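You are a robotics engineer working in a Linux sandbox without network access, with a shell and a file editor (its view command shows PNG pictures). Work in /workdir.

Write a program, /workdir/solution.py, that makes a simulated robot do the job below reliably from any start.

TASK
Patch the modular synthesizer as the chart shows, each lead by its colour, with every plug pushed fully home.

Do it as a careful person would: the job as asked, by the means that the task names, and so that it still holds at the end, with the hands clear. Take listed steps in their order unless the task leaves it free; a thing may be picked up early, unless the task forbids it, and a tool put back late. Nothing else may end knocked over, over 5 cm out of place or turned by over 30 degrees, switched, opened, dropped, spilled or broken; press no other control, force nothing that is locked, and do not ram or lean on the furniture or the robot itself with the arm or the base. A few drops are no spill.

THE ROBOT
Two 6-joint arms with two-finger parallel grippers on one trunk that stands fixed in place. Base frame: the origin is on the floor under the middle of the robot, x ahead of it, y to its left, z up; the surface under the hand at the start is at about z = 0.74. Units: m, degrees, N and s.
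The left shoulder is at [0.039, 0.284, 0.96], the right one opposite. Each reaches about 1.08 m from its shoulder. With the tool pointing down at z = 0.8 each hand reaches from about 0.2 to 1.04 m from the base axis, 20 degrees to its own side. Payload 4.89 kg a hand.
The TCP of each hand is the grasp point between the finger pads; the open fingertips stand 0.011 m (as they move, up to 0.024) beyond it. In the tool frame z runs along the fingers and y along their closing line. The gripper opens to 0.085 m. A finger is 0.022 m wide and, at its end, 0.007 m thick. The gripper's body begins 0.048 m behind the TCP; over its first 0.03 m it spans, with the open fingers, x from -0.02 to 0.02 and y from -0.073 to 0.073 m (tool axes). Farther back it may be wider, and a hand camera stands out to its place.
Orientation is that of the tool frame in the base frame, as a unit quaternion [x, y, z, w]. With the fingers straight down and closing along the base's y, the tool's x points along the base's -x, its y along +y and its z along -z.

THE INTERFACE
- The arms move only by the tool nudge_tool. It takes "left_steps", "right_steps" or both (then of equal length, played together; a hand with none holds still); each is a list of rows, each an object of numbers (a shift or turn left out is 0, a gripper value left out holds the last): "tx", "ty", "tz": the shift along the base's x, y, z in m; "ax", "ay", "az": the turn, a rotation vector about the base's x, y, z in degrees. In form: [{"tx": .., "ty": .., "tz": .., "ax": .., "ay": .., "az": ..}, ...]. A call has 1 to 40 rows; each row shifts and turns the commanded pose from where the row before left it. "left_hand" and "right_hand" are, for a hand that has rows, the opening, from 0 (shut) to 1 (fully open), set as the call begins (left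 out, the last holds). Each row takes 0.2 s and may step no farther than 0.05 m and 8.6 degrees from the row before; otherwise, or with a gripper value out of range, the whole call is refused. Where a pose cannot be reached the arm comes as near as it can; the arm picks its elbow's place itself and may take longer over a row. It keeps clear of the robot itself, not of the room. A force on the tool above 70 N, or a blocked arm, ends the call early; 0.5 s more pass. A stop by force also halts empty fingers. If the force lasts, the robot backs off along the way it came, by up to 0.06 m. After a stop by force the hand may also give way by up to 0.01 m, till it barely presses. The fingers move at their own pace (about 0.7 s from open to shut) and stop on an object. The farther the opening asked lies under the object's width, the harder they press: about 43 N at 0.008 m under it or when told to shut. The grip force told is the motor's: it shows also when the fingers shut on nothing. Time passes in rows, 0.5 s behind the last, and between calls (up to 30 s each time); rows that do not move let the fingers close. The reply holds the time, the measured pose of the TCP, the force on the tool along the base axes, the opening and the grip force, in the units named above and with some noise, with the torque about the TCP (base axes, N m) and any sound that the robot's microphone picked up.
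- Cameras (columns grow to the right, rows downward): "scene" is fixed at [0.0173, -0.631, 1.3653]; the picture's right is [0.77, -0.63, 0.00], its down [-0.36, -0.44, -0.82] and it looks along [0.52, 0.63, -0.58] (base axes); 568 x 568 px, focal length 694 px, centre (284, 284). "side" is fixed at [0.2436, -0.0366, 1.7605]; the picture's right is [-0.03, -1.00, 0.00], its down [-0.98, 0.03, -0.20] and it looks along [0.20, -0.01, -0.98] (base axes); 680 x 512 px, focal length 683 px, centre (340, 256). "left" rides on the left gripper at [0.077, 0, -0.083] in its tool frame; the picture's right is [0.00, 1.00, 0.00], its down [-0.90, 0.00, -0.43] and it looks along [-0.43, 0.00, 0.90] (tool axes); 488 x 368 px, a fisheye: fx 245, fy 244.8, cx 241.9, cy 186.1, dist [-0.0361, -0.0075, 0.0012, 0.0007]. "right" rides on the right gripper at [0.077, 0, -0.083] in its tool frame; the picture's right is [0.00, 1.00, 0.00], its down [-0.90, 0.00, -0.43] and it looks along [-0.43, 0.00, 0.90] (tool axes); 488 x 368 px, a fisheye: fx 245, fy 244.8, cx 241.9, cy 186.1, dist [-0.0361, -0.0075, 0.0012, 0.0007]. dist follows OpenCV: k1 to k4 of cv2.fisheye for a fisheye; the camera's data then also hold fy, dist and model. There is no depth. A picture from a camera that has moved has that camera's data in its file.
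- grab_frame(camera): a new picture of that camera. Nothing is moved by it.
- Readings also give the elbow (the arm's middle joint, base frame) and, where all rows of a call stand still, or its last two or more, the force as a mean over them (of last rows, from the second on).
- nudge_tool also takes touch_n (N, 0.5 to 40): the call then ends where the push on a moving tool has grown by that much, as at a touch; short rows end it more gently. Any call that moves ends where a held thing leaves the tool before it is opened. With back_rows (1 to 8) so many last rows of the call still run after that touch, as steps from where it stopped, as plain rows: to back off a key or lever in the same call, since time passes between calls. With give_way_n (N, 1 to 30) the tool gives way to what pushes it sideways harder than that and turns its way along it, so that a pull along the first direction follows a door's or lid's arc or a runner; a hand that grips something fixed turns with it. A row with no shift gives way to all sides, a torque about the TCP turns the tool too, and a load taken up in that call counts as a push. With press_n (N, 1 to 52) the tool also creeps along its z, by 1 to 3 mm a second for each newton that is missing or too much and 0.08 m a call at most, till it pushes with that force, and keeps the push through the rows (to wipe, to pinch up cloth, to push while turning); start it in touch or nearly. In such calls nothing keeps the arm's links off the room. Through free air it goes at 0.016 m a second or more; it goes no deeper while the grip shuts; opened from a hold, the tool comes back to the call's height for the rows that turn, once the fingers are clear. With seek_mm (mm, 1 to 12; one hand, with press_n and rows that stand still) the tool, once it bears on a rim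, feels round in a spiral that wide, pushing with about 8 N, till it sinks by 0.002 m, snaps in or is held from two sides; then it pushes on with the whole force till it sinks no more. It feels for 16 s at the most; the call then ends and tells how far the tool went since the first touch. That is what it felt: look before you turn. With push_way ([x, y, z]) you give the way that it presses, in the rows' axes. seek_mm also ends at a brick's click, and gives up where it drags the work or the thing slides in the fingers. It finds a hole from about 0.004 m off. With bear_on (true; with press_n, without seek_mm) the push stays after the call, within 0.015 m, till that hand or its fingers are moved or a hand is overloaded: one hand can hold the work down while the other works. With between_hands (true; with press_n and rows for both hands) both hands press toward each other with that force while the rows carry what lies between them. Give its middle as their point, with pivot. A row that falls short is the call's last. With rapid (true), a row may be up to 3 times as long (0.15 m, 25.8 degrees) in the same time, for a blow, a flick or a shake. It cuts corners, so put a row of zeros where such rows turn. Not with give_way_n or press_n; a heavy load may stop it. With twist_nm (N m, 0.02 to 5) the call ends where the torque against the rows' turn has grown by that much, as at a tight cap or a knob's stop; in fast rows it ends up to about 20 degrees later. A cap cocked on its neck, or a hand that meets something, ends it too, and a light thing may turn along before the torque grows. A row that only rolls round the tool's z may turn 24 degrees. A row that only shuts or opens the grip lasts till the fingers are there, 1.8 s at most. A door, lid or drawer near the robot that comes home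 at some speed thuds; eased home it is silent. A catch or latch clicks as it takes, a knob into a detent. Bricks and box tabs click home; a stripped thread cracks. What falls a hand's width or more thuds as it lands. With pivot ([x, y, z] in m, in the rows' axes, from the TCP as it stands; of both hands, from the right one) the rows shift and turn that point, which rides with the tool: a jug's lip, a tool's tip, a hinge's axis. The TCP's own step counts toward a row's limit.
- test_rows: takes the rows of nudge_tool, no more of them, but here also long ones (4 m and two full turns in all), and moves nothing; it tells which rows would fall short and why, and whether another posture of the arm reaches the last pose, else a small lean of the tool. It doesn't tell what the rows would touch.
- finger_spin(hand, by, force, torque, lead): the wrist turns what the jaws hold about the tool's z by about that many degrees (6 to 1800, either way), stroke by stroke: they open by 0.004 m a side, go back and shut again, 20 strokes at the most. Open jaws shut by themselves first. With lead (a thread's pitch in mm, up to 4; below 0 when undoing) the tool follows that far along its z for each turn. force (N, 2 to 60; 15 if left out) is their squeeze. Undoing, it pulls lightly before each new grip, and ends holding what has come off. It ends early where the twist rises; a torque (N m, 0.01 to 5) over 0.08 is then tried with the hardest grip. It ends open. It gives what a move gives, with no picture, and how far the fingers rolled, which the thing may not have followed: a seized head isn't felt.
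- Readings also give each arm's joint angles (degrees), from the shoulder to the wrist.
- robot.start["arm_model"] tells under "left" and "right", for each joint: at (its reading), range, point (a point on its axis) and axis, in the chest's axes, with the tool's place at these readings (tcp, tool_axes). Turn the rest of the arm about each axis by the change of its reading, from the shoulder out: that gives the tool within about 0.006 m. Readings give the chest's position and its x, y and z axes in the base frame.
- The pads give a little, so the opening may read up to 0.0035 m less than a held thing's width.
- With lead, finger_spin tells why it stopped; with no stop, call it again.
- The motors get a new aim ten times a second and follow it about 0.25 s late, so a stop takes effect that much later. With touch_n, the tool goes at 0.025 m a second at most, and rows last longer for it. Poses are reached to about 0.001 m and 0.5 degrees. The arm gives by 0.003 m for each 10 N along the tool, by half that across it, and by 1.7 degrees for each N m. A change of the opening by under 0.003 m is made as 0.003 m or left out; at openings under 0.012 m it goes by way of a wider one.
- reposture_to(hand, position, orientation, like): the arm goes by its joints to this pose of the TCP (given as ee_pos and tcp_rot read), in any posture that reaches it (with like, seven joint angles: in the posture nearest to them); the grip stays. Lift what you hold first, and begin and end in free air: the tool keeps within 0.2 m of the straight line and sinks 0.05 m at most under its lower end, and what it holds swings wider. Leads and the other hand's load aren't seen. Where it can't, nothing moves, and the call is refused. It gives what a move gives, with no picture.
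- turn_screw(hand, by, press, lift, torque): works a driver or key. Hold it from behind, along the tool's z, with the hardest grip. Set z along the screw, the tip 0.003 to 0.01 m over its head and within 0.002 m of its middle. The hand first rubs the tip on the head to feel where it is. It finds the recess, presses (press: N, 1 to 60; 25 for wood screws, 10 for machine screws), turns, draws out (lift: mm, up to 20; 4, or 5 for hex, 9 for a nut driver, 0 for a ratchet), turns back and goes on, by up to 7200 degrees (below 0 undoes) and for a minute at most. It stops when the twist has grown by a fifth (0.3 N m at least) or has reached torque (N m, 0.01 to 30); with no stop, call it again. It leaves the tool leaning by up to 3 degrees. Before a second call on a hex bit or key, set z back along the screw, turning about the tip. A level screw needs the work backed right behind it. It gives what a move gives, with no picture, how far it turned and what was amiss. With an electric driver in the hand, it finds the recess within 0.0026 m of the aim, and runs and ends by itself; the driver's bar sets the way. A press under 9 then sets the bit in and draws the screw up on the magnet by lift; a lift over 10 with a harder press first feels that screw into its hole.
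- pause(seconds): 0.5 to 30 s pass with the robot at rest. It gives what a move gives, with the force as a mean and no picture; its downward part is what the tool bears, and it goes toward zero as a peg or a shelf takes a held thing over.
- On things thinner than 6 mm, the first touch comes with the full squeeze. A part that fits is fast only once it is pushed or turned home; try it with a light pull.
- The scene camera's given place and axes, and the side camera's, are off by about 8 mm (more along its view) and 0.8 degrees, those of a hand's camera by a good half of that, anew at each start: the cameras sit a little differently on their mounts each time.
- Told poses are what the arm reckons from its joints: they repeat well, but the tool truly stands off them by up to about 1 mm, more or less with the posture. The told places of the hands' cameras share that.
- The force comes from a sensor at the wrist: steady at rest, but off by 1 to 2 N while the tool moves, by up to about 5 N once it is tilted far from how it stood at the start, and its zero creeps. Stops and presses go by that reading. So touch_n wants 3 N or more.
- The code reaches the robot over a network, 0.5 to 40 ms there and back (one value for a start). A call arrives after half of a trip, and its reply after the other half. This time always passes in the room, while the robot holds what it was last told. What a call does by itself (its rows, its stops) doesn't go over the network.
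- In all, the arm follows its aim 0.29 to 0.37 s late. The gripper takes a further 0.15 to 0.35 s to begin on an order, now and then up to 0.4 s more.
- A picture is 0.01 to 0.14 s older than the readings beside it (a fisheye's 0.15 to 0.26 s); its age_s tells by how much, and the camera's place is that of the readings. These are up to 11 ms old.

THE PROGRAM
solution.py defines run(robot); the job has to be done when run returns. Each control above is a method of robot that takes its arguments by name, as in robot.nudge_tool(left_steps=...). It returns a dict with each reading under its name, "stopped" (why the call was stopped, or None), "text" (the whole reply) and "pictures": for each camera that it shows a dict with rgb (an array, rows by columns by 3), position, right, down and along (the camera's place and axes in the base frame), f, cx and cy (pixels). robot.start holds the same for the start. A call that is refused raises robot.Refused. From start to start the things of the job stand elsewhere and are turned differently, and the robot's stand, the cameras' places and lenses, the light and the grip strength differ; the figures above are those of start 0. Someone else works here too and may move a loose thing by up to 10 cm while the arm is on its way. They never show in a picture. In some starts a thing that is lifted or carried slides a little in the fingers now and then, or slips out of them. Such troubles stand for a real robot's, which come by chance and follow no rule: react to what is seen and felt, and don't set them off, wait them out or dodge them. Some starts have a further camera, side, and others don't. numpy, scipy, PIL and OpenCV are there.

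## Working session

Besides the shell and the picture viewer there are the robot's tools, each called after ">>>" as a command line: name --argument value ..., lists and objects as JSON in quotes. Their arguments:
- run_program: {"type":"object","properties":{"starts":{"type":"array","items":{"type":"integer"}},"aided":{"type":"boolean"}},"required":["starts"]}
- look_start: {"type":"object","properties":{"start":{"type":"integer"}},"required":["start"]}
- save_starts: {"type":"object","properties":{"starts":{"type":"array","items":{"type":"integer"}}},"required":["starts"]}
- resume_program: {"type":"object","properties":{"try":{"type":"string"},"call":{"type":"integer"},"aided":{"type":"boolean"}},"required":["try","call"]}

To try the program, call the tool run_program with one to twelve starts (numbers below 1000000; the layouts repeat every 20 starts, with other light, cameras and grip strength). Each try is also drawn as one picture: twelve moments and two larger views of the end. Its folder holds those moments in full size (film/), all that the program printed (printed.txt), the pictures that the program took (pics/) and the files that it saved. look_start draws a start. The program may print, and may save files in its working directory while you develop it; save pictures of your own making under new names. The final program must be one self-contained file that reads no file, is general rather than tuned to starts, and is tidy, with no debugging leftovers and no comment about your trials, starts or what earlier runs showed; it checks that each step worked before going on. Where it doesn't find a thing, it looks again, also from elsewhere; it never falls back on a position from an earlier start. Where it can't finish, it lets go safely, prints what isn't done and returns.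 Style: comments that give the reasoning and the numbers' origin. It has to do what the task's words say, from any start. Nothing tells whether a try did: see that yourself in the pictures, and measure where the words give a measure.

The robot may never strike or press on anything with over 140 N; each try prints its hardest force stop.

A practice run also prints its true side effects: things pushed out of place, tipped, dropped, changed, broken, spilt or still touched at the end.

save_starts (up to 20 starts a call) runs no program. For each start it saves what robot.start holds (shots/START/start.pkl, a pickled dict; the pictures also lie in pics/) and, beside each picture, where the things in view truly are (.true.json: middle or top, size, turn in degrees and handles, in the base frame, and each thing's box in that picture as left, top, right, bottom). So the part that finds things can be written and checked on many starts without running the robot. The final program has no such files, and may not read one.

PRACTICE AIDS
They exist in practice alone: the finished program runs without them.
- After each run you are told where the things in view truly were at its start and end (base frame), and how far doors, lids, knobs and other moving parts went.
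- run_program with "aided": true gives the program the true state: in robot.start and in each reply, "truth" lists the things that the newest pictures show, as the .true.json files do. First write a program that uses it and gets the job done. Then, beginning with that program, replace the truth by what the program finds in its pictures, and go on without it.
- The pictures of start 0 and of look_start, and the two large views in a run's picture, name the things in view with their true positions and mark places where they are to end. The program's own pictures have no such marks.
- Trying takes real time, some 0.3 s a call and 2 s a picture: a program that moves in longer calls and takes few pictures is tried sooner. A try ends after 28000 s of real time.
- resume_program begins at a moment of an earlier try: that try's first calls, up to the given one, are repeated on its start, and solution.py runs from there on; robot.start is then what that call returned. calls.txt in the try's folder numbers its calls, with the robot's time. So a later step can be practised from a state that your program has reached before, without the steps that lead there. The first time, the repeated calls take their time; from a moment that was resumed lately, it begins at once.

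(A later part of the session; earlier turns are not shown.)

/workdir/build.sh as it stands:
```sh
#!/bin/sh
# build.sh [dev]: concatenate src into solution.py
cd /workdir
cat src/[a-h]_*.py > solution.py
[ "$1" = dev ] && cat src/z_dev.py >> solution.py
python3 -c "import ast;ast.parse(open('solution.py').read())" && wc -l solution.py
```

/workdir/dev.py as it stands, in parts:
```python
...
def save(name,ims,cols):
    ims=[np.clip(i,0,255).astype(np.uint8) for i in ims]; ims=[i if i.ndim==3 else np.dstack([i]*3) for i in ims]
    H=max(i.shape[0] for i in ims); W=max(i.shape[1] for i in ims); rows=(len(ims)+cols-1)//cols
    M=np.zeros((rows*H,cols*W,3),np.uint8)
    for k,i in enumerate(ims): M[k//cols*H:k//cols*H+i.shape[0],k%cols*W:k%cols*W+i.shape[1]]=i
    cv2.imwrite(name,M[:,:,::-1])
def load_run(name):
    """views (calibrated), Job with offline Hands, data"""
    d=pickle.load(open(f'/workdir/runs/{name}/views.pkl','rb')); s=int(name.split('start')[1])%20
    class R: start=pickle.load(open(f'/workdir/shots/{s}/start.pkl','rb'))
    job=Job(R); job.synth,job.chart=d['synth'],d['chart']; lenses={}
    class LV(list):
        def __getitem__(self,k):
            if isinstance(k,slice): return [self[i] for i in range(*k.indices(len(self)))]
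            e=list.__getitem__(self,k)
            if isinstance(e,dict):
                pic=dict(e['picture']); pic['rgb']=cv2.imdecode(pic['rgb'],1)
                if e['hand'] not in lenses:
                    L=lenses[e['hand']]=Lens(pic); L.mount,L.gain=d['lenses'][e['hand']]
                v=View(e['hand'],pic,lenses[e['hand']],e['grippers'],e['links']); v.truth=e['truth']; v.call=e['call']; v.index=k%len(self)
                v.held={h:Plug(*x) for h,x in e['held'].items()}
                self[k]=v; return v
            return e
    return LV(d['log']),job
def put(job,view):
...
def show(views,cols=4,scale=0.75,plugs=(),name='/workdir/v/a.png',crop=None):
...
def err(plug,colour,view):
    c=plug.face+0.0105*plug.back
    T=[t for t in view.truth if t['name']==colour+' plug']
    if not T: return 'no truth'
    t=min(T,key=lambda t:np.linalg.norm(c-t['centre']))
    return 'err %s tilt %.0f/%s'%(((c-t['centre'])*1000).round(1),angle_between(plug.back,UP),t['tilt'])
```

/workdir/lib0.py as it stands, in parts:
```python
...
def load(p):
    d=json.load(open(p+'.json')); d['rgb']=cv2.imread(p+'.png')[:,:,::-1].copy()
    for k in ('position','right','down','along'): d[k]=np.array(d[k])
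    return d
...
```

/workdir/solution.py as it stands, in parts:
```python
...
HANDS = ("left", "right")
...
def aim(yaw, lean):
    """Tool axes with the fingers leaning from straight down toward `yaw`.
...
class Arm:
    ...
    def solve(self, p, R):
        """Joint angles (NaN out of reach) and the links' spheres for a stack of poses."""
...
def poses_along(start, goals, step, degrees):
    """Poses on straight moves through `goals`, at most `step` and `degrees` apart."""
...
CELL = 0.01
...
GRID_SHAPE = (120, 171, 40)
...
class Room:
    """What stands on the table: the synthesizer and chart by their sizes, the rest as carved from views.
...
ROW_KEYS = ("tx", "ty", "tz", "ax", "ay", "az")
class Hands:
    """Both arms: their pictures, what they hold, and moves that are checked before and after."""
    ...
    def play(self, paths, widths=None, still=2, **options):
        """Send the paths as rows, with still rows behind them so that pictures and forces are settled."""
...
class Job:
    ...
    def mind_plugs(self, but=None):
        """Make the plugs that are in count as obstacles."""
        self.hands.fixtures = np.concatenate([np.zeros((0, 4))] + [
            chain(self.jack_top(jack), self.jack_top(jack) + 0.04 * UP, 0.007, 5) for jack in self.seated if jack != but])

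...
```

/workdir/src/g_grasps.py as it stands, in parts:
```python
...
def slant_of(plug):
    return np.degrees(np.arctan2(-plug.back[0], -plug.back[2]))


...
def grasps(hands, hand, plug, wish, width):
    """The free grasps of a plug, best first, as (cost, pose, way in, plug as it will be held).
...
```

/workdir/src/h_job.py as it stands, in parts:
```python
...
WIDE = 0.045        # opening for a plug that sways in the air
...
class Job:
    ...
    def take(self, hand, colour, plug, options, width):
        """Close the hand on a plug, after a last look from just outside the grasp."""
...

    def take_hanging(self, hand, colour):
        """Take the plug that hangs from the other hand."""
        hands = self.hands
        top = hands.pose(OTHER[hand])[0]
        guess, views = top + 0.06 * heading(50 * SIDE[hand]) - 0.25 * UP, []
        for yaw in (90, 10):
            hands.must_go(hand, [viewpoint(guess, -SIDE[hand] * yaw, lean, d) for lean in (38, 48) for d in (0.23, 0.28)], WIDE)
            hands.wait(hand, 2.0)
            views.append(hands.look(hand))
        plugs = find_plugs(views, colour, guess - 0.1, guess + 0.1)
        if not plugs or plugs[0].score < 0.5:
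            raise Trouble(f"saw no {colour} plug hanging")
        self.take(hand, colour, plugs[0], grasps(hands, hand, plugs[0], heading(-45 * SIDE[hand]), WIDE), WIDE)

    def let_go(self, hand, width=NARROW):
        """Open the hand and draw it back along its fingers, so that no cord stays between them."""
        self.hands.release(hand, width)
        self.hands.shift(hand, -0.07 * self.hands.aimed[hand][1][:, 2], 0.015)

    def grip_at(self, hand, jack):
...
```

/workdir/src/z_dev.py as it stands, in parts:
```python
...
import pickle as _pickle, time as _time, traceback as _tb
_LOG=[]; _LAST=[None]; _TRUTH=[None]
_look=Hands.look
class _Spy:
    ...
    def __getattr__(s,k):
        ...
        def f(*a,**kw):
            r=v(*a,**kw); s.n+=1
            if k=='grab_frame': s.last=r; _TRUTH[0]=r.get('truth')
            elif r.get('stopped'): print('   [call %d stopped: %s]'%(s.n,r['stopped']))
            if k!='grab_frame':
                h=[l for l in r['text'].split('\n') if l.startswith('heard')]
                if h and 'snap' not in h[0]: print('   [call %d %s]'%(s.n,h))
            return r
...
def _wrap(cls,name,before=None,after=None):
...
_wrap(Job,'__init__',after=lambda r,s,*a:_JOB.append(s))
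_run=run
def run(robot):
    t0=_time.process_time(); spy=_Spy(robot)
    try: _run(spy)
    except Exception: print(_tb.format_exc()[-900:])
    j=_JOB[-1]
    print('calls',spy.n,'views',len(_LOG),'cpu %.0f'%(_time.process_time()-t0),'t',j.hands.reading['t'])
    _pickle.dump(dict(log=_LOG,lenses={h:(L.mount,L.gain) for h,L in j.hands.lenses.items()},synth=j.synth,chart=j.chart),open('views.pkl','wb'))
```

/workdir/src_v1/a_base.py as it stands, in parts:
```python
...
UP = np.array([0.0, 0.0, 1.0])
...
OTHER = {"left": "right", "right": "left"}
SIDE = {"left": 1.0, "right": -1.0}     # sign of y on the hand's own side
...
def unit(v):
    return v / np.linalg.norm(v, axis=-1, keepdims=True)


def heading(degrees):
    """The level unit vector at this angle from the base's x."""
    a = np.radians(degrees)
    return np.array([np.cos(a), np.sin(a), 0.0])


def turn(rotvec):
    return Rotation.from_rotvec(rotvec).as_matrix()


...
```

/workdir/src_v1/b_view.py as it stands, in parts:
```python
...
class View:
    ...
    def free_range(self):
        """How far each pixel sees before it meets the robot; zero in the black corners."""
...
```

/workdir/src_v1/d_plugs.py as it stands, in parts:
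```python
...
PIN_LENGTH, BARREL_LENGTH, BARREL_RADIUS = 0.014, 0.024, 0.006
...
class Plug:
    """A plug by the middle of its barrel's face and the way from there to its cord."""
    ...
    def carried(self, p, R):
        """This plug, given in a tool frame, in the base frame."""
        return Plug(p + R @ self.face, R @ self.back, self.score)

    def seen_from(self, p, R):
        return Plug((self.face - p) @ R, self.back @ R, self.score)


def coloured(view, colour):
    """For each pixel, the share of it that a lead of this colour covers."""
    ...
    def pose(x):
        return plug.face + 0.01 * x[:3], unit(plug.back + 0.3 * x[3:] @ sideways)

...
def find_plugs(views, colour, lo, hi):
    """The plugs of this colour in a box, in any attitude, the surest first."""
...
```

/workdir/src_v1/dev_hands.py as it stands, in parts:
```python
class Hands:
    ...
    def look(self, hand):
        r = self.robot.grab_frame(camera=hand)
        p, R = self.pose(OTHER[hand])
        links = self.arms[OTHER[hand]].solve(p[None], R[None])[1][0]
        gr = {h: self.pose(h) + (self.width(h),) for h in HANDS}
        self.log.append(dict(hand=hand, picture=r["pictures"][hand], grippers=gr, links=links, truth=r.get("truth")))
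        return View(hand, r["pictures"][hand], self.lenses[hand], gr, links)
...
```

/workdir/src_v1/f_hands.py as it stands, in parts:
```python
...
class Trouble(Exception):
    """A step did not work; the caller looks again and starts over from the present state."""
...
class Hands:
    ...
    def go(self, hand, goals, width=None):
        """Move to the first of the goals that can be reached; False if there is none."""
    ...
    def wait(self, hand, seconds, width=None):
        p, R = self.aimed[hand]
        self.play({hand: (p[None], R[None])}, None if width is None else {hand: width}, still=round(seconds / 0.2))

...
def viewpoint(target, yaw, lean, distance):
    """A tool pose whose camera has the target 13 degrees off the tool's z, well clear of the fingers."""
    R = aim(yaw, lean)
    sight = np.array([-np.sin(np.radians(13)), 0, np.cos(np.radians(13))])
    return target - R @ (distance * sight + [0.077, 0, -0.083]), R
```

```bash
cd /workdir && cat > t9.py <<'EOF'
exec(open('dev.py').read())
def silhouette(eye, rays, face, back):
    """how far inside the outline each ray passes, and at what depth; stacks of poses x rays"""
    cos = back @ rays.T
    sin2 = np.maximum(1 - cos * cos, 1e-4)
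    to_face = face - eye
    on_ray, on_axis = to_face @ rays.T, (to_face * back).sum(-1, keepdims=True)
    s = (on_ray * cos - on_axis) / sin2
    off = np.abs(np.cross(to_face, back) @ rays.T) / np.sqrt(sin2)
    bulge = np.sqrt(np.maximum(BARREL_RADIUS ** 2 - off ** 2, 0)) * np.abs(cos)
    barrel = np.minimum(BARREL_RADIUS - off, (BARREL_LENGTH / 2 - np.abs(s - BARREL_LENGTH / 2)) * np.sqrt(sin2) + bulge)
    tail = np.minimum(np.interp(s, [0.024,0.029,0.035,0.036], [0.0045,0.0038,0.003,0.0022]) - off, (0.009 - np.abs(s - 0.031)) * np.sqrt(sin2))
    return np.maximum(barrel, tail), on_ray + s * cos
def find_held2(views, colour, pose, own, dbg=False):
    middle = own.carried(*pose).middle
    data = []
    for view in views:
        rays = view.rays()
        distance = np.linalg.norm(middle - view.eye)
        near = rays @ unit(middle - view.eye) > np.cos(0.036 / distance)
        depth = view.free_range()
        # occluders grown by 2 px
        grown = cv2.erode(depth, np.ones((3, 3)))
        share = coloured(view, colour)
        near &= cv2.dilate(share, np.ones((15, 15))) > 0.5
        data.append((view.eye, rays[near].astype(np.float32), grown[near], share[near], distance / view.lens.focal[0], near))
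    def poses(x):
        backs = turn(x[:, 3:] * [0, 1, 0]) @ own.back
        faces = own.middle + x[:, :3] - BARREL_LENGTH / 2 * backs
        return pose[0] + faces @ pose[1].T, backs @ pose[1].T
    def gain(x):
        face, back = poses(x)
        total = 0
        for eye, rays, depth, share, pixel, _ in data:
            inside, t = silhouette(eye.astype(np.float32), rays, face.astype(np.float32), back.astype(np.float32))
            cover = np.clip(0.5 + inside / (1.5 * pixel), 0, 1)
            seen = (t < depth) | (share > 0.5) & (t < depth + 0.03)
            total = total + (seen * cover * (2 * share - cover)).sum(1) - 0
        return total
    def grid(c, half, step):
        axes = [a + s * np.arange(-h, h + 1) for a, h, s in zip(c, half, step)]
        return np.stack(np.meshgrid(*axes), -1).reshape(-1, 4)
    step = np.array([0.0025, 0.0006, 0.0025, np.radians(8)])
    x = grid(np.zeros(4), (6, 0, 6, 7), step)
    for keep in (8, 3, 1, 1):
        g = np.concatenate([gain(x[k:k + 200]) for k in range(0, len(x), 200)])
        best = x[np.argsort(-g)[:keep]]
        step = step / [2, 1.3, 2, 2]
        x = np.concatenate([grid(b, (1, 1, 1, 1), step) for b in best])
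    face, back = poses(best)
    return Plug(face[0], back[0], g.max()/sum((d[3]**2).sum() for d in data)).seen_from(*pose)
if __name__=='__main__':
  rng=np.random.default_rng(0); ims=[]
  for run,items in (('015_start0',[(31,'red')]),('014_start0',[(27,'red'),(31,'red'),(46,'blue'),(50,'blue')])):
    vs,job=load_run(run)
    for i,c in items:
        v=vs[i]; own=v.held[v.hand]; pose=v.grippers[v.hand][:2]; V=[vs[i],vs[i+1]]
        for k in range(3):
            o=own
            if k:
                b=turn(np.array([0,np.radians(rng.uniform(-30,30)),0]))@own.back
                o=Plug(own.middle+rng.uniform(-.008,.008,3)*[1,0,1]-0.012*b,b)
            t0=time.time(); r=find_held2(V,c,pose,o); q=r.carried(*pose)
            print(run,i,k,'slant %.1f'%slant_of(r),(r.tip*1000).round(1),'score %.2f'%(r.score),err(q,c,V[-1]),'%.1fs'%(time.time()-t0))
        show(V,1,3,[q],crop=(q.middle,80),name='v/b.png'); ims.append(cv2.imread('v/b.png')[:,:,::-1])
  save('v/a.png',ims,5)
EOF
python3 t9.py
```

```text
015_start0 31 0 slant 44.0 [18.8 -0.5 44.8] score 0.71 err [-1.4 -0.5  1.4] tilt 1/3 0.9s
015_start0 31 1 slant 43.2 [18.2 -0.8 45.1] score 0.66 err [-1.2 -0.8  1.6] tilt 2/3 0.8s
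015_start0 31 2 slant 43.8 [18.7 -0.8 44.8] score 0.74 err [-1.5 -0.8  1.5] tilt 1/3 0.8s
014_start0 27 0 slant 44.0 [18.4 -0.4 44.2] score 0.70 err [-2.2 -0.2  0.9] tilt 1/4 0.8s
014_start0 27 1 slant 44.6 [18.7 -0.2 44.2] score 0.66 err [-2.1 -0.   0.7] tilt 0/4 0.8s
014_start0 27 2 slant 44.4 [18.6 -0.4 44.2] score 0.65 err [-2.2 -0.2  0.8] tilt 1/4 0.9s
014_start0 31 0 slant 14.0 [13.1 -1.1 42.7] score 0.78 err [-3.6 -3.3 -0.2] tilt 31/2 0.7s
014_start0 31 1 slant 12.8 [12.6 -1.1 42.9] score 0.78 err [-3.6 -3.2 -0.2] tilt 32/2 0.7s
014_start0 31 2 slant 13.7 [12.9 -1.1 42.6] score 0.77 err [-3.6 -3.3 -0. ] tilt 31/2 0.7s
014_start0 46 0 slant 12.0 [ 9.1 -1.1 42.3] score 0.68 err [-5.1 -0.6  1.8] tilt 33/3 1.0s
014_start0 46 1 slant 14.9 [11.  -1.1 40.9] score 0.73 err [-6.3 -0.4  2. ] tilt 30/3 0.8s
014_start0 46 2 slant 15.1 [11.3 -1.1 40.2] score 0.69 err [-7.  -0.3  2.4] tilt 30/3 0.9s
014_start0 50 0 slant 47.0 [18.1 -0.5 44.5] score 0.67 err [ 0.1 -1.2  0.8] tilt 2/5 1.0s
014_start0 50 1 slant 47.1 [18.3 -0.4 44.5] score 0.67 err [ 0.1 -1.1  0.7] tilt 2/5 1.0s
014_start0 50 2 slant 47.2 [18.2 -0.5 44.3] score 0.67 err [ 0.1 -1.3  0.9] tilt 2/5 1.0s
```

View /workdir/v/a.png

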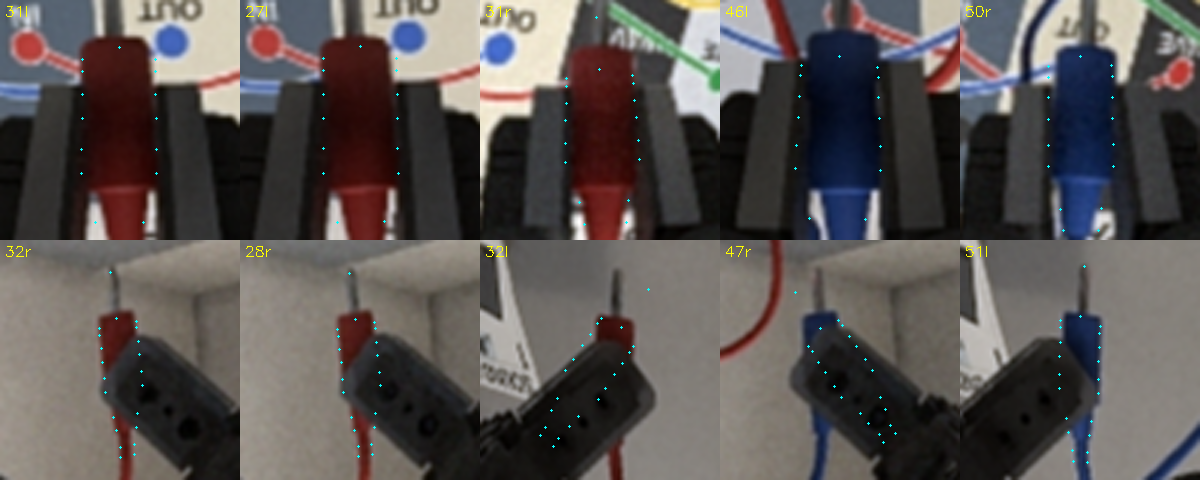

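```bash
cd /workdir && python3 - <<'EOF'
p='src/h_job.py'; s=open(p).read()
a=s.index("    def take_hanging("); b=s.index("    def let_go(")
s=s[:a]+'''    def take_hanging(self, hand, colour):
        """Take the plug that hangs from the other hand.

        The cord keeps some of its last bend, so the plug may point any way; end-on it is not recognised.
        """
        hands = self.hands
        top = hands.pose(OTHER[hand])[0]
        guess, views = top + 0.05 * heading(50 * SIDE[hand]) - 0.25 * UP, []
        for yaw, leans in ((90, (38, 48)), (10, (38, 48)), (50, (75, 60)), (110, (75, 60)), (-10, (75, 60))):
            if not hands.go(hand, [viewpoint(guess, -SIDE[hand] * yaw, lean, d) for lean in leans for d in (0.23, 0.28, 0.2)], WIDE):
                continue
            hands.wait(hand, 2.0)
            views.append(hands.look(hand))
            plugs = find_plugs(views, colour, guess - 0.1, guess + 0.1)
            if plugs and plugs[0].score > (0.8 if len(views) < 4 else 0.55):
                return self.take(hand, colour, plugs[0], grasps(hands, hand, plugs[0], heading(-45 * SIDE[hand]), WIDE), WIDE)
        raise Trouble(f"saw no {colour} plug hanging")

'''+s[b:]
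open(p,'w').write(s)
EOF
./build.sh dev
```

```text
1387 solution.py
```

>>> run_program --starts '[0]' --aided true

```text
start 0: the program ran to its end; ended at 899 s after 444 calls; force stops 0; side effects: ms green lead a is still touched; ms green lead b is still touched; ms green lead is still touched; picture: runs/016_start0/film.png
truly, at the start (base frame, m): yellow lead middle [0.35, 0.212, 0.743]; yellow plug middle [0.251, 0.189, 0.746], turned -66.0 degrees; yellow plug middle [0.268, 0.153, 0.746], turned -66.0 degrees; green lead middle [0.513, -0.376, 0.743]; green plug middle [0.438, -0.306, 0.746], turned -122.0 degrees; green plug middle [0.417, -0.34, 0.746], turned -122.0 degrees; red lead middle [0.537, 0.312, 0.743]; red plug middle [0.435, 0.32, 0.746], turned -83.0 degrees; red plug middle [0.44, 0.28, 0.746], turned -83.0 degrees; blue lead middle [0.409, -0.173, 0.743]; blue plug middle [0.312, -0.142, 0.746], turned -96.0 degrees; blue plug middle [0.308, -0.182, 0.746], turned -96.0 degrees; orange lead middle [0.223, -0.15, 0.743]; orange plug middle [0.277, -0.064, 0.746], turned 159.0 degrees; orange plug middle [0.24, -0.05, 0.746], turned 159.0 degrees; polish bottle middle [0.545, 0.375, 0.795], turned -75.0 degrees
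truly, at the end (base frame, m): yellow lead middle [0.35, 0.212, 0.743]; yellow plug middle [0.251, 0.189, 0.746], turned -66.0 degrees; yellow plug middle [0.268, 0.153, 0.746], turned -66.0 degrees; green lead middle [0.491, 0.01, 0.928]; green plug middle [0.518, -0.05, 0.937], turned 54.0 degrees; green plug middle [0.482, 0.091, 0.816], turned 146.0 degrees; red lead middle [0.547, -0.016, 0.867]; red plug middle [0.511, -0.08, 0.803], turned 69.0 degrees; red plug middle [0.486, 0.029, 0.803], turned -98.0 degrees; blue lead middle [0.562, -0.073, 0.861]; blue plug middle [0.499, -0.026, 0.803], turned -166.0 degrees; blue plug middle [0.523, -0.135, 0.803], turned -58.0 degrees; orange lead middle [0.223, -0.15, 0.743]; orange plug middle [0.277, -0.064, 0.746], turned 159.0 degrees; orange plug middle [0.24, -0.05, 0.746], turned 159.0 degrees; modular synthesizer middle [0.503, -0.025, 0.772], turned -77.0 degrees
lt 90/90 cost -0.90 slant 45 skew 0
 take c160 v47 blue left [0.378 0.021 0.947] 0.87 err [ 0.  -0.2  1.5] tilt 3/3 cost -1.26 slant 45 skew 0
   held v48 [10.1  0.1 27.5] slant 47.1 score 0.90 err [-1.2 -0.5  0.9] tilt 2/4 | before err [-0.1 -0.7 -1.2] tilt 0/4
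  insert c167 left (2, 'rear')
blue lead: the hands fell short (out of reach)
   held v50 [10.7 -0.2 27.6] slant 49.9 score 0.97 err [-0.6 -0.9  0.4] tilt 3/2 | before err [-0.9 -0.5  0.9] tilt 0/2
  insert c171 left (2, 'rear')
     25.5 N 14.0 mm True
   held v52 [ 7.6 -0.  32.8] slant 46.1 score 0.88 err [-1.2 -0.9  0.8] tilt 1/1 | before err [0.2 0.1 0.7] tilt 0/1
  insert c191 right (4, 'rear')
     24.3 N 13.3 mm True
 take c226 v63 green right [ 0.43  -0.301  0.746] 0.99 err [ 0.7 -0.3  0. ] tilt 90/90 cost 0.10 slant 90 skew 0
green lead: the left hand fell short (out of reach)
 take c262 v72 green left [0.385 0.017 0.921] 0.73 err [-0.7 -0.8  2.3] tilt 8/4 cost -1.10 slant 45 skew 0
green lead: the green plug is no longer where it was
 take c276 v76 green left [0.388 0.015 0.918] 0.84 err [-0.1 -1.3  2.1] tilt 9/4 cost -1.10 slant 45 skew 0
   [call 281 ['heard: thud']]
green lead: the right hand fell short (out of reach)
green lead: the right hand fell short (out of reach)
green lead: the right hand fell short (out of reach)
green lead: the right hand fell short (out of reach)
green lead: the right hand fell short (out of reach)
 take c377 v101 green right [0.331 0.006 0.948] 0.60 err [-0.4  1.3 -0.1] tilt 39/34 cost -0.95 slant 45 skew 0
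green lead: the synthesizer has been moved
   held v104 [11.3  0.3 28.7] slant 44.6 score 0.62 err [-0.9  0.7  2.1] tilt 0/6 | before err [0.6 0.2 1.7] tilt 0/6
  insert c387 left (0, 'rear')
     10.4 N -1.8 mm False
     12.8 N -1.7 mm False
     13.4 N -1.7 mm False
     11.9 N -1.5 mm False
     12.1 N -1.6 mm False
     14.6 N -1.7 mm False
     13.9 N -1.3 mm False
     14.0 N -1.6 mm False
     13.5 N -1.6 mm False
     13.9 N -1.5 mm False
     14.2 N -1.4 mm False
     14.3 N -1.4 mm False
     13.8 N -1.4 mm False
green lead: the left hand fell short (out of reach)
Traceback (most recent call last):
  File "solution.py", line 1383, in run
    try: _run(spy)
         ~~~~^^^^^
  File "solution.py", line 1327, in run
    job.patch(colour, jacks)
    ~~~~~~~~~^^^^^^^^^^^^^^^
  File "solution.py", line 1303, in patch
    raise Trouble(f"gave up on the {colour} lead")
<run_path>.Trouble: gave up on the green lead

calls 444 views 106 cpu 55 t 898.7
```

```bash
cd /workdir && sed -n '166,169p;245,250p' runs/016_start0/calls.txt | cut -c1-300; head -12 runs/016_start0/printed.txt
```

```text
166 310.0 s grab_frame
167 310.0 s grab_frame
168 312.5 s nudge_tool
169 314.6 s nudge_tool
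245 460.6 s nudge_tool
246 460.6 s grab_frame
247 466.8 s nudge_tool
248 470.1 s nudge_tool
249 471.6 s nudge_tool
250 473.0 s nudge_tool
 take c57 v27 red left [0.43  0.278 0.746] 0.99 err [ 0.2 -0.5  0. ] tilt 90/90 cost -0.18 slant 45 skew 20
 take c71 v30 red right [ 0.388 -0.006  0.939] 0.98 err [0.  0.3 0.2] tilt 5/3 cost -1.26 slant 45 skew 0
   held v31 [ 8.6 -0.  34.1] slant 45.6 score 0.97 err [-1.5  0.6  0.8] tilt 1/2 | before err [0.2 0.4 2.3] tilt 0/2
  insert c78 left (1, 'rear')
     10.8 N 0.6 mm False
     9.1 N -0.4 mm False
     12.8 N -0.1 mm False
     25.1 N 13.5 mm True
   held v33 [12.  -0.1 29.1] slant 45.9 score 0.96 err [ 0.4  0.3 -1.2] tilt 1/2 | before err [ 1.5  1.3 -0.9] tilt 0/2
  insert c111 right (3, 'rear')
     25.1 N 14.5 mm True
 take c146 v44 blue right [ 0.298 -0.181  0.746] 0.99 err [ 0.  -0.3  0. ] tilt 90/90 cost -0.90 slant 45 skew 0
```

View /workdir/runs/016_start0/film.png

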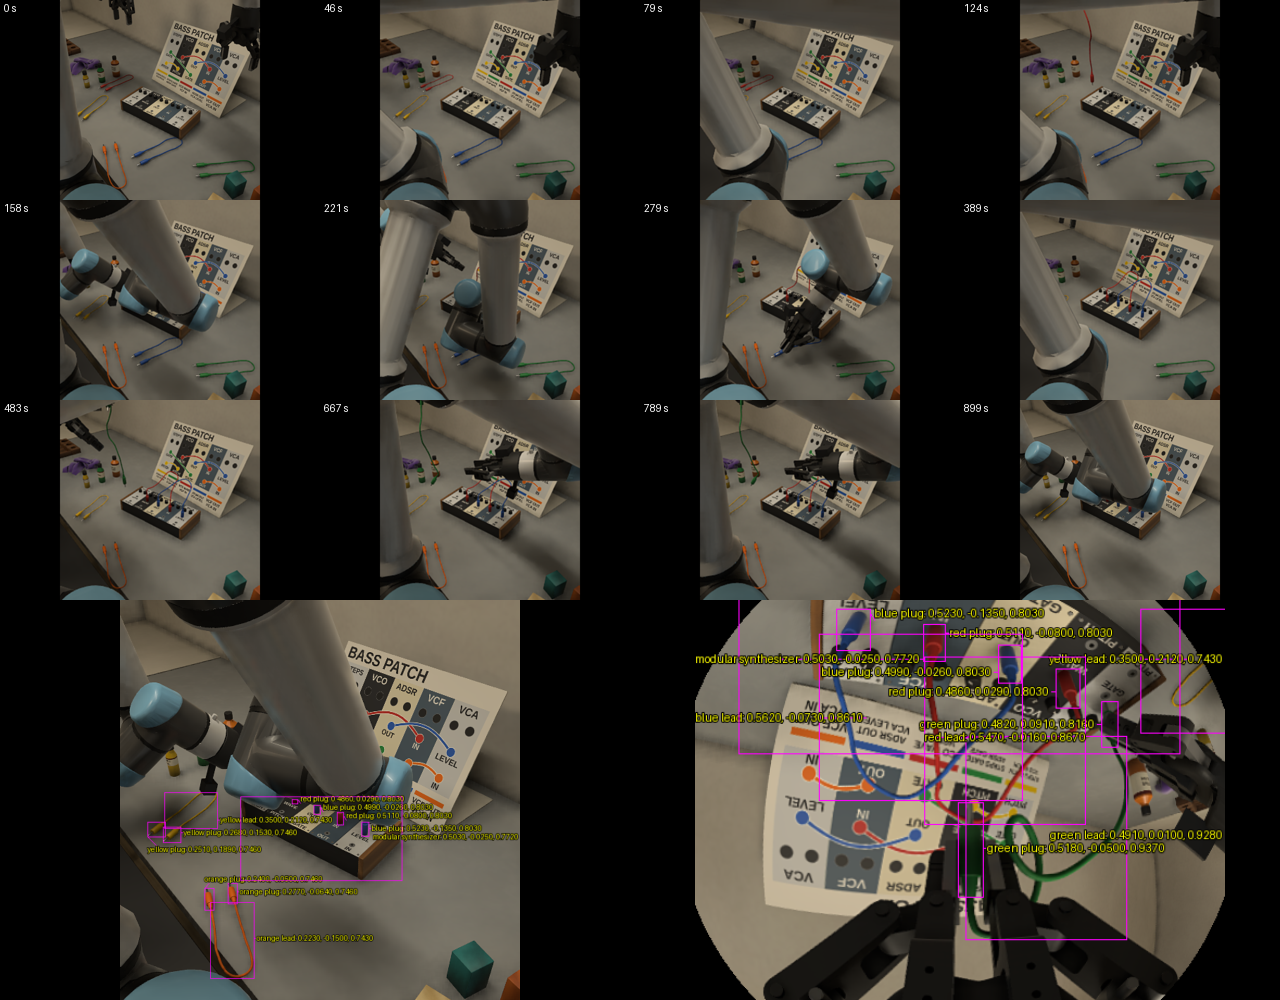

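```bash
cd /workdir && python3 - <<'EOF'
p='/workdir/src/z_dev.py'; s=open(p).read()
s=s.replace("            r=v(*a,**kw); s.n+=1\n","            r=v(*a,**kw); s.n+=1\n            _CALLS.append((k,kw,{x:y for x,y in r.items() if x not in('pictures','truth')}))\n")
s=s.replace("_LOG=[];","_LOG=[]; _CALLS=[None];",1)
s=s.replace("_pickle.dump(dict(log=_LOG,","_pickle.dump(dict(calls=_CALLS,log=_LOG,")
s=s.replace("_JOB=[]\n","""_JOB=[]
def _arr(r,s,hand,goal):
    if not r:
        p,R=s.pose(hand); print('   [c%d short'%s.robot.n,hand,'goal',goal[0].round(3),'z',goal[1][:,2].round(2),'off',((p-goal[0])*1000).round(),'%.1f deg'%np.degrees(Rotation.from_matrix(R@goal[1].T).magnitude()),'J',np.round(s.reading[hand+'_joint angles']),']')
_wrap(Hands,'arrived',after=_arr)
""")
open(p,'w').write(s)
p='/workdir/dev.py'; s=open(p).read()
s=s.replace("    return LV(d['log']),job","    job.calls=d.get('calls')\n    return LV(d['log']),job")
open(p,'w').write(s)
EOF
cat > t8.py <<'EOF'
exec(open('dev.py').read())
vs,job=load_run('016_start0')
for i in list(range(48,51))+list(range(63,106)):
    v=vs[i]; print(i,v.hand[0],v.call,{h[0]:g[0].round(3).tolist() for h,g in v.grippers.items()})
EOF
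python3 t8.py | awk 'NR<=3 || NR%2==0' | head -30
```

```text
48 l 166 {'l': [0.484, -0.025, 0.971], 'r': [0.518, -0.169, 0.963]}
49 r 167 {'l': [0.484, -0.025, 0.971], 'r': [0.518, -0.169, 0.963]}
50 l 170 {'l': [0.485, -0.025, 0.972], 'r': [0.518, -0.171, 0.962]}
63 r 228 {'l': [0.401, 0.42, 1.1], 'r': [0.444, -0.309, 0.809]}
65 l 240 {'l': [0.299, 0.021, 1.095], 'r': [0.332, -0.03, 1.219]}
67 l 246 {'l': [0.41, 0.132, 1.03], 'r': [0.332, -0.031, 1.219]}
69 l 256 {'l': [0.299, 0.021, 1.096], 'r': [0.333, -0.03, 1.219]}
71 l 262 {'l': [0.41, 0.132, 1.03], 'r': [0.333, -0.03, 1.219]}
73 l 270 {'l': [0.366, 0.077, 1.095], 'r': [0.333, -0.031, 1.218]}
75 l 276 {'l': [0.296, 0.094, 1.06], 'r': [0.333, -0.031, 1.218]}
77 r 288 {'l': [0.334, 0.032, 1.22], 'r': [0.366, -0.073, 1.096]}
79 r 294 {'l': [0.334, 0.032, 1.22], 'r': [0.295, -0.091, 1.062]}
81 r 304 {'l': [0.334, 0.032, 1.22], 'r': [0.366, -0.073, 1.097]}
83 r 310 {'l': [0.334, 0.032, 1.22], 'r': [0.296, -0.09, 1.063]}
85 r 320 {'l': [0.335, 0.033, 1.22], 'r': [0.366, -0.074, 1.099]}
87 r 326 {'l': [0.335, 0.033, 1.22], 'r': [0.296, -0.091, 1.064]}
89 r 336 {'l': [0.334, 0.033, 1.22], 'r': [0.366, -0.073, 1.096]}
91 r 342 {'l': [0.334, 0.033, 1.22], 'r': [0.296, -0.091, 1.062]}
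93 r 352 {'l': [0.334, 0.032, 1.22], 'r': [0.366, -0.073, 1.095]}
95 r 358 {'l': [0.334, 0.032, 1.22], 'r': [0.295, -0.09, 1.061]}
97 r 368 {'l': [0.334, 0.032, 1.22], 'r': [0.367, -0.072, 1.097]}
99 r 374 {'l': [0.334, 0.032, 1.22], 'r': [0.297, -0.09, 1.063]}
101 r 379 {'l': [0.334, 0.033, 1.22], 'r': [0.281, -0.024, 0.979]}
103 r 384 {'l': [0.461, 0.088, 0.975], 'r': [0.493, -0.062, 0.966]}
105 r 387 {'l': [0.473, 0.093, 0.975], 'r': [0.505, -0.057, 0.966]}
```

```bash
cd /workdir && cat > src/x_exp.py <<'EOF'


def run(robot):
    H=Hands(robot)
    top=H.pose("left")[0]; guess=top+0.05*heading(-50)-0.25*UP
    for lean in (75,60):
        goal=viewpoint(guess,110,lean,0.23)
        P,A=poses_along(H.aimed["right"],[goal],0.04,8)
        print(H.arms["right"].solve(P,A)[0][::3].round())
    goal=viewpoint(guess,110,75,0.23)
    H.play({"right":poses_along(H.aimed["right"],[goal],0.04,8)})
    print(goal[0],H.reading["text"])
    print(H.arms["right"].limits)
EOF
cat src/[a-h]_*.py src/x_exp.py > solution.py
```

```text
(no output)
```

>>> resume_program --try "016_start0" --call 294

```text
start 0: the program crashed; ended at 573 s after 0 calls; force stops 0; side effects: ms green lead b is still touched; picture: runs/017_start0/film.png
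truly, at the start (base frame, m): yellow lead middle [0.35, 0.212, 0.743]; yellow plug middle [0.251, 0.189, 0.746], turned -66.0 degrees; yellow plug middle [0.268, 0.153, 0.746], turned -66.0 degrees; green lead middle [0.513, -0.376, 0.743]; green plug middle [0.438, -0.306, 0.746], turned -122.0 degrees; green plug middle [0.417, -0.34, 0.746], turned -122.0 degrees; red lead middle [0.537, 0.312, 0.743]; red plug middle [0.435, 0.32, 0.746], turned -83.0 degrees; red plug middle [0.44, 0.28, 0.746], turned -83.0 degrees; blue lead middle [0.409, -0.173, 0.743]; blue plug middle [0.312, -0.142, 0.746], turned -96.0 degrees; blue plug middle [0.308, -0.182, 0.746], turned -96.0 degrees; orange lead middle [0.223, -0.15, 0.743]; orange plug middle [0.277, -0.064, 0.746], turned 159.0 degrees; orange plug middle [0.24, -0.05, 0.746], turned 159.0 degrees; polish bottle middle [0.545, 0.375, 0.795], turned -75.0 degrees
truly, at the end (base frame, m): yellow lead middle [0.35, 0.212, 0.743]; yellow plug middle [0.251, 0.189, 0.746], turned -66.0 degrees; yellow plug middle [0.268, 0.153, 0.746], turned -66.0 degrees; green lead middle [0.325, -0.015, 1.121]; green plug middle [0.333, -0.004, 0.958], turned 32.0 degrees; green plug middle [0.343, 0.023, 1.2], turned 103.0 degrees; red lead middle [0.547, -0.016, 0.867]; red plug middle [0.511, -0.08, 0.803], turned 69.0 degrees; red plug middle [0.486, 0.029, 0.802], turned -98.0 degrees; blue lead middle [0.563, -0.072, 0.861]; blue plug middle [0.499, -0.026, 0.803], turned -167.0 degrees; blue plug middle [0.523, -0.135, 0.803], turned -58.0 degrees; orange lead middle [0.223, -0.15, 0.743]; orange plug middle [0.277, -0.064, 0.746], turned 159.0 degrees; orange plug middle [0.24, -0.05, 0.746], turned 159.0 degrees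; modular synthesizer middle [0.503, -0.025, 0.772], turned -77.0 degrees
Traceback (most recent call last):
  File "solution.py", line 1336, in run
    H=Hands(robot)
  File "solution.py", line 755, in __init__
    self.lenses = {hand: Lens(robot.start["pictures"][hand]) for hand in HANDS}
                              ~~~~~~~~~~~~~~~~~~~~~~~^^^^^^
KeyError: 'left'
```

```bash
cd /workdir && python3 - <<'EOF'
p='/workdir/src/z_dev.py'; s=open(p).read()
s=s.replace("_run=run\n","""_SNAPS=[]
def _snap(s,*a):
    H=s.hands
    _SNAPS.append((H.robot.n,dict(job={k:__import__('copy').deepcopy(v) for k,v in s.__dict__.items() if k!='hands'},aimed=dict(H.aimed),held={h:(q.face,q.back) for h,q in H.held.items()},heights=H.room.heights.astype(np.float16))))
_wrap(Job,'advance',before=_snap)
_run=run
""")
s=s.replace("_pickle.dump(dict(calls=_CALLS,","_pickle.dump(dict(snaps=_SNAPS,start={k:(v if k!='pictures' else {h:dict(v[h],rgb=v[h]['rgb'].shape) for h in HANDS}) for k,v in spy.start.items()},patch=_PATCH[0],calls=_CALLS,")
s=s.replace("_JOB=[]\n","_JOB=[]; _PATCH=[None]\n_wrap(None,'read_chart',after=lambda r,*a:_PATCH.__setitem__(0,r))\n",1)
s=s.replace("    t0=_time.process_time(); spy=_Spy(robot)\n","    t0=_time.process_time(); spy=_Spy(robot)\n    if '_RESUME' in globals(): _resume(spy)\n")
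s+='''
def _resume(spy):
    import base64,zlib
    d=_pickle.loads(zlib.decompress(base64.b64decode(_RESUME)))
    st=dict(d['start']); st['pictures']={h:dict(p,rgb=np.zeros(p['rgb'],np.uint8)) for h,p in st['pictures'].items()}
    st.update({k:v for k,v in spy._r.start.items() if k!='pictures'}); spy.start=st; spy.n=d['call']; _CALLS.extend([None]*d['call']); _PATCH[0]=d['patch']
    def set_up(s):
        H=s.hands; s.__dict__.update(d['snap']['job']); H.aimed=d['snap']['aimed']; H.held={h:Plug(*x) for h,x in d['snap']['held'].items()}
        for h in HANDS: H.lenses[h].mount,H.lenses[h].gain=d['lenses'][h]
        r=H.room=Room.__new__(Room); r.synth=s.synth; r.heights=d['snap']['heights'].astype(float)
        r.distance=(ndimage.distance_transform_edt(np.arange(GRID_SHAPE[2])*CELL>r.heights[...,None])-0.5)*CELL
        s.mind_plugs(); return d['patch']
    Job.set_up=set_up
'''
open(p,'w').write(s)
EOF
cat > resume.py <<'EOF'
"""resume.py RUN [CALL [extra.py]]: list snapshots, or build a dev solution.py that goes on from the snapshot at CALL"""
import sys,pickle,base64,zlib,os
d=pickle.load(open(f'/workdir/runs/{sys.argv[1]}/views.pkl','rb'))
if len(sys.argv)<3:
    print([(n,len(s['job']['seated']),''.join(h[0] for h in s['held'])) for n,s in d['snaps']]); sys.exit()
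call=int(sys.argv[2]); snap=[s for n,s in d['snaps'] if n==call][-1]
blob=base64.b64encode(zlib.compress(pickle.dumps(dict(start={k:v for k,v in d['start'].items() if k!='truth'},call=call,snap=snap,patch=d['patch'],lenses=d['lenses'])))).decode()
os.system('cd /workdir && ./build.sh dev')
open('/workdir/solution.py','a').write(f'\n_RESUME="{blob}"\n'+(open(sys.argv[3]).read() if len(sys.argv)>3 else ''))
EOF
cat > src/x_exp.py <<'EOF'


def run(robot):
    import pickle
    try: st=pickle.load(open('/workdir/shots/0/start.pkl','rb'))
    except Exception as e: print(e); st=None
    if st is None:
        st=pickle.loads(__import__('base64').b64decode(BLOB)); st['pictures']={h:dict(p,rgb=np.zeros((368,488,3))) for h,p in st['pictures'].items()}
    st.update({k:v for k,v in robot.start.items() if k!='pictures'}); robot.start=st
    H=Hands(robot)
    top=H.pose("left")[0]; guess=top+0.05*heading(-50)-0.25*UP
    for lean in (75,):
        goal=viewpoint(guess,110,lean,0.23)
        P,A=poses_along(H.aimed["right"],[goal],0.04,8)
        print(H.arms["right"].solve(P,A)[0][::2].round())
    H.play({"right":poses_along(H.aimed["right"],[goal],0.04,8)})
    print(goal[0],H.reading["text"])
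    print(H.arms["right"].limits)
EOF
cat src/[a-h]_*.py src/x_exp.py > solution.py; python3 - <<'EOF'
import pickle,base64
st=pickle.load(open('/workdir/shots/0/start.pkl','rb')); st['pictures']={h:dict(st['pictures'][h],rgb=None) for h in('left','right')}
open('/workdir/solution.py','a').write('\nBLOB="%s"\n'%base64.b64encode(pickle.dumps(st)).decode())
EOF
```

```text
(no output)
```

>>> resume_program --try "016_start0" --call 294

```text
start 0: the program ran to its end; ended at 576 s after 1 calls; force stops 0; side effects: ms green lead b is still touched; picture: runs/018_start0/film.png
truly, at the start (base frame, m): yellow lead middle [0.35, 0.212, 0.743]; yellow plug middle [0.251, 0.189, 0.746], turned -66.0 degrees; yellow plug middle [0.268, 0.153, 0.746], turned -66.0 degrees; green lead middle [0.513, -0.376, 0.743]; green plug middle [0.438, -0.306, 0.746], turned -122.0 degrees; green plug middle [0.417, -0.34, 0.746], turned -122.0 degrees; red lead middle [0.537, 0.312, 0.743]; red plug middle [0.435, 0.32, 0.746], turned -83.0 degrees; red plug middle [0.44, 0.28, 0.746], turned -83.0 degrees; blue lead middle [0.409, -0.173, 0.743]; blue plug middle [0.312, -0.142, 0.746], turned -96.0 degrees; blue plug middle [0.308, -0.182, 0.746], turned -96.0 degrees; orange lead middle [0.223, -0.15, 0.743]; orange plug middle [0.277, -0.064, 0.746], turned 159.0 degrees; orange plug middle [0.24, -0.05, 0.746], turned 159.0 degrees; polish bottle middle [0.545, 0.375, 0.795], turned -75.0 degrees
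truly, at the end (base frame, m): yellow lead middle [0.35, 0.212, 0.743]; yellow plug middle [0.251, 0.189, 0.746], turned -66.0 degrees; yellow plug middle [0.268, 0.153, 0.746], turned -66.0 degrees; green lead middle [0.325, -0.015, 1.121]; green plug middle [0.333, -0.004, 0.958], turned 32.0 degrees; green plug middle [0.343, 0.023, 1.2], turned 103.0 degrees; red lead middle [0.547, -0.016, 0.867]; red plug middle [0.511, -0.08, 0.803], turned 69.0 degrees; red plug middle [0.486, 0.029, 0.802], turned -98.0 degrees; blue lead middle [0.563, -0.072, 0.861]; blue plug middle [0.499, -0.026, 0.803], turned -167.0 degrees; blue plug middle [0.523, -0.135, 0.803], turned -58.0 degrees; orange lead middle [0.223, -0.15, 0.743]; orange plug middle [0.277, -0.064, 0.746], turned 159.0 degrees; orange plug middle [0.24, -0.05, 0.746], turned 159.0 degrees; modular synthesizer middle [0.503, -0.025, 0.772], turned -77.0 degrees
[[   4.  -38.  158.  167.   44.  -32.]
 [  -8.  -34.  153.  137.   26.  -69.]
 [ -11.  -21.  140.   96.   22. -112.]
 [ -10.   -4.  125.   69.   28. -144.]]
[ 0.41081957 -0.12773578  1.03102119] t: 575.6
left_ee_pos: [0.3344, 0.0326, 1.2201]
left_tcp_rot: [0.393, 0.836, -0.162, 0.346]
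left_contact_force: [1.7, -0.6, -1.1]
left_mean force: [1.35, -0.86, -0.81]
left_moment: [-0.01, 0.15, -0.06]
left_width: 0.0115
left_finger_force: 42.8
left_joint angles: [31.1, -26.7, 0.0, 119.1, 135.7, 76.7, -13.9]
left_elbow: [-0.1071, 0.5129, 1.3401]
right_ee_pos: [0.4111, -0.1274, 1.0308]
right_tcp_rot: [0.649, -0.455, -0.498, -0.352]
right_contact_force: [-2.1, -1.8, -0.6]
right_mean force: [-2.26, -1.52, -0.19]
right_moment: [0.19, -0.04, -0.34]
right_width: 0.0451
right_finger_force: 0.0
right_joint angles: [-8.4, 4.2, 0.0, 117.2, 60.7, 31.4, -154.7]
right_elbow: [0.0921, -0.4182, 1.3839]
right joints allow a turn about the tool's z of: [330.0, -20.0]
chest position: [0.0003, 0.0001, 0.9598]
chest axes: [[1.0, 0.0001, 0.0], [-0.0001, 1.0, 0.0], [0.0, 0.0, 1.0]]
[[-170.  170.]
 [ -95.  112.]
 [   2.  164.]
 [ -66.  273.]
 [-170.  170.]
 [-175.  175.]]
```

```bash
cd /workdir && python3 - <<'EOF'
s=open('solution.py').read()
s=s.replace('''    print(goal[0],H.reading["text"])
    print(H.arms["right"].limits)
''','''    def rows(hand,way):
        points,axes=poses_along(H.aimed[hand],way,0.04,8); p0,R0=H.aimed[hand]
        turns = Rotation.from_matrix(axes @ np.swapaxes(np.concatenate([R0[None], axes[:-1]]), 1, 2))
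        steps = np.hstack([np.diff(np.vstack([p0, points]), axis=0), turns.as_rotvec(degrees=True)])
        return [dict(zip(ROW_KEYS, map(float, step))) for step in steps]
    goal=viewpoint(guess,-10,75,0.23); print(goal[0])
    P,A=poses_along(H.aimed["right"],[goal],0.04,8); J,L=H.arms["right"].solve(P,A); print(J[-1].round(),L[-1,[13,14,17,21]].round(3))
    r=robot.test_rows(right_steps=rows("right",[goal])); print({k:v for k,v in r.items() if k!='pictures'})
    r=robot.test_rows(right_steps=rows("right",[viewpoint(guess,50,75,0.23)])); print({k:v for k,v in r.items() if k!='pictures'})
    r=robot.test_rows(right_steps=rows("right",[(top,aim(90,45))])); print(r['text'])
    H.play({"right":poses_along(H.aimed["right"],[goal],0.04,8)})
    print([l for l in H.reading["text"].split("\\n") if not l.startswith(("left","chest"))])
''')
open('solution.py','w').write(s)
EOF
```

```text
(no output)
```

>>> resume_program --try "016_start0" --call 294

```text
start 0: the program ran to its end; ended at 578 s after 5 calls; force stops 0; side effects: ms green lead b is still touched; picture: runs/019_start0/film.png
truly, at the start (base frame, m): yellow lead middle [0.35, 0.212, 0.743]; yellow plug middle [0.251, 0.189, 0.746], turned -66.0 degrees; yellow plug middle [0.268, 0.153, 0.746], turned -66.0 degrees; green lead middle [0.513, -0.376, 0.743]; green plug middle [0.438, -0.306, 0.746], turned -122.0 degrees; green plug middle [0.417, -0.34, 0.746], turned -122.0 degrees; red lead middle [0.537, 0.312, 0.743]; red plug middle [0.435, 0.32, 0.746], turned -83.0 degrees; red plug middle [0.44, 0.28, 0.746], turned -83.0 degrees; blue lead middle [0.409, -0.173, 0.743]; blue plug middle [0.312, -0.142, 0.746], turned -96.0 degrees; blue plug middle [0.308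, -0.182, 0.746], turned -96.0 degrees; orange lead middle [0.223, -0.15, 0.743]; orange plug middle [0.277, -0.064, 0.746], turned 159.0 degrees; orange plug middle [0.24, -0.05, 0.746], turned 159.0 degrees; polish bottle middle [0.545, 0.375, 0.795], turned -75.0 degrees
truly, at the end (base frame, m): yellow lead middle [0.35, 0.212, 0.743]; yellow plug middle [0.251, 0.189, 0.746], turned -66.0 degrees; yellow plug middle [0.268, 0.153, 0.746], turned -66.0 degrees; green lead middle [0.325, -0.015, 1.121]; green plug middle [0.333, -0.004, 0.958], turned 32.0 degrees; green plug middle [0.343, 0.023, 1.2], turned 103.0 degrees; red lead middle [0.547, -0.016, 0.867]; red plug middle [0.511, -0.08, 0.803], turned 69.0 degrees; red plug middle [0.486, 0.029, 0.802], turned -98.0 degrees; blue lead middle [0.563, -0.072, 0.861]; blue plug middle [0.499, -0.026, 0.803], turned -167.0 degrees; blue plug middle [0.523, -0.135, 0.803], turned -58.0 degrees; orange lead middle [0.223, -0.15, 0.743]; orange plug middle [0.277, -0.064, 0.746], turned 159.0 degrees; orange plug middle [0.24, -0.05, 0.746], turned 159.0 degrees; modular synthesizer middle [0.503, -0.025, 0.772], turned -77.0 degrees
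[[   4.  -38.  158.  167.   44.  -32.]
 [  -8.  -34.  153.  137.   26.  -69.]
 [ -11.  -21.  140.   96.   22. -112.]
 [ -10.   -4.  125.   69.   28. -144.]]
[0.23865173 0.01673019 1.03102119]
[ 80.  12. 124. 136. 165.  90.] [[ 0.123 -0.064  1.094  0.055]
 [ 0.149 -0.069  1.094  0.05 ]
 [-0.009 -0.041  1.094  0.05 ]
 [ 0.008  0.057  1.094  0.05 ]]
{'stopped': None, 'text': "right hand would fall short: row 6, 7, 8, 9, 10, 11, 12, 13, 14, 15, 16 (row 6: the arm would meet the robot's body; short by 0.012 m and 7.0 degrees; no clear posture reaches the last pose from here; it does with the tool turned by [-4.0, 1.0, -14.0] degrees about the base axes)", 'right hand would fall short': "row 6, 7, 8, 9, 10, 11, 12, 13, 14, 15, 16 (row 6: the arm would meet the robot's body; short by 0.012 m and 7.0 degrees; no clear posture reaches the last pose from here; it does with the tool turned by [-4.0, 1.0, -14.0] degrees about the base axes)"}
{'stopped': None, 'text': "right hand would fall short: row 5, 6, 7, 8 (row 5: the arm would meet the robot's body; short by 0.004 m and 2.0 degrees; another posture of the arm reaches the last pose)", 'right hand would fall short': "row 5, 6, 7, 8 (row 5: the arm would meet the robot's body; short by 0.004 m and 2.0 degrees; another posture of the arm reaches the last pose)"}
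every row is in reach
['t: 577.8', 'right_ee_pos: [0.3561, -0.0816, 1.0307]', 'right_tcp_rot: [-0.465, 0.644, 0.354, 0.493]', 'right_contact_force: [-1.1, 0.1, -1.1]', 'right_moment: [0.22, -0.09, -0.13]', 'right_width: 0.0451', 'right_finger_force: 0.1', 'right_joint angles: [-4.5, -3.5, 0.0, 158.9, 197.1, 20.5, -46.5]', 'right_elbow: [0.0352, -0.4112, 1.384]', "right hand out of reach, approached as far as the arm can: row 6 (row 6: the arm would meet the robot's body; short by 0.012 m and 7.0 degrees)", "right joints allow a turn about the tool's z of: [220.0, -130.0]"]
```

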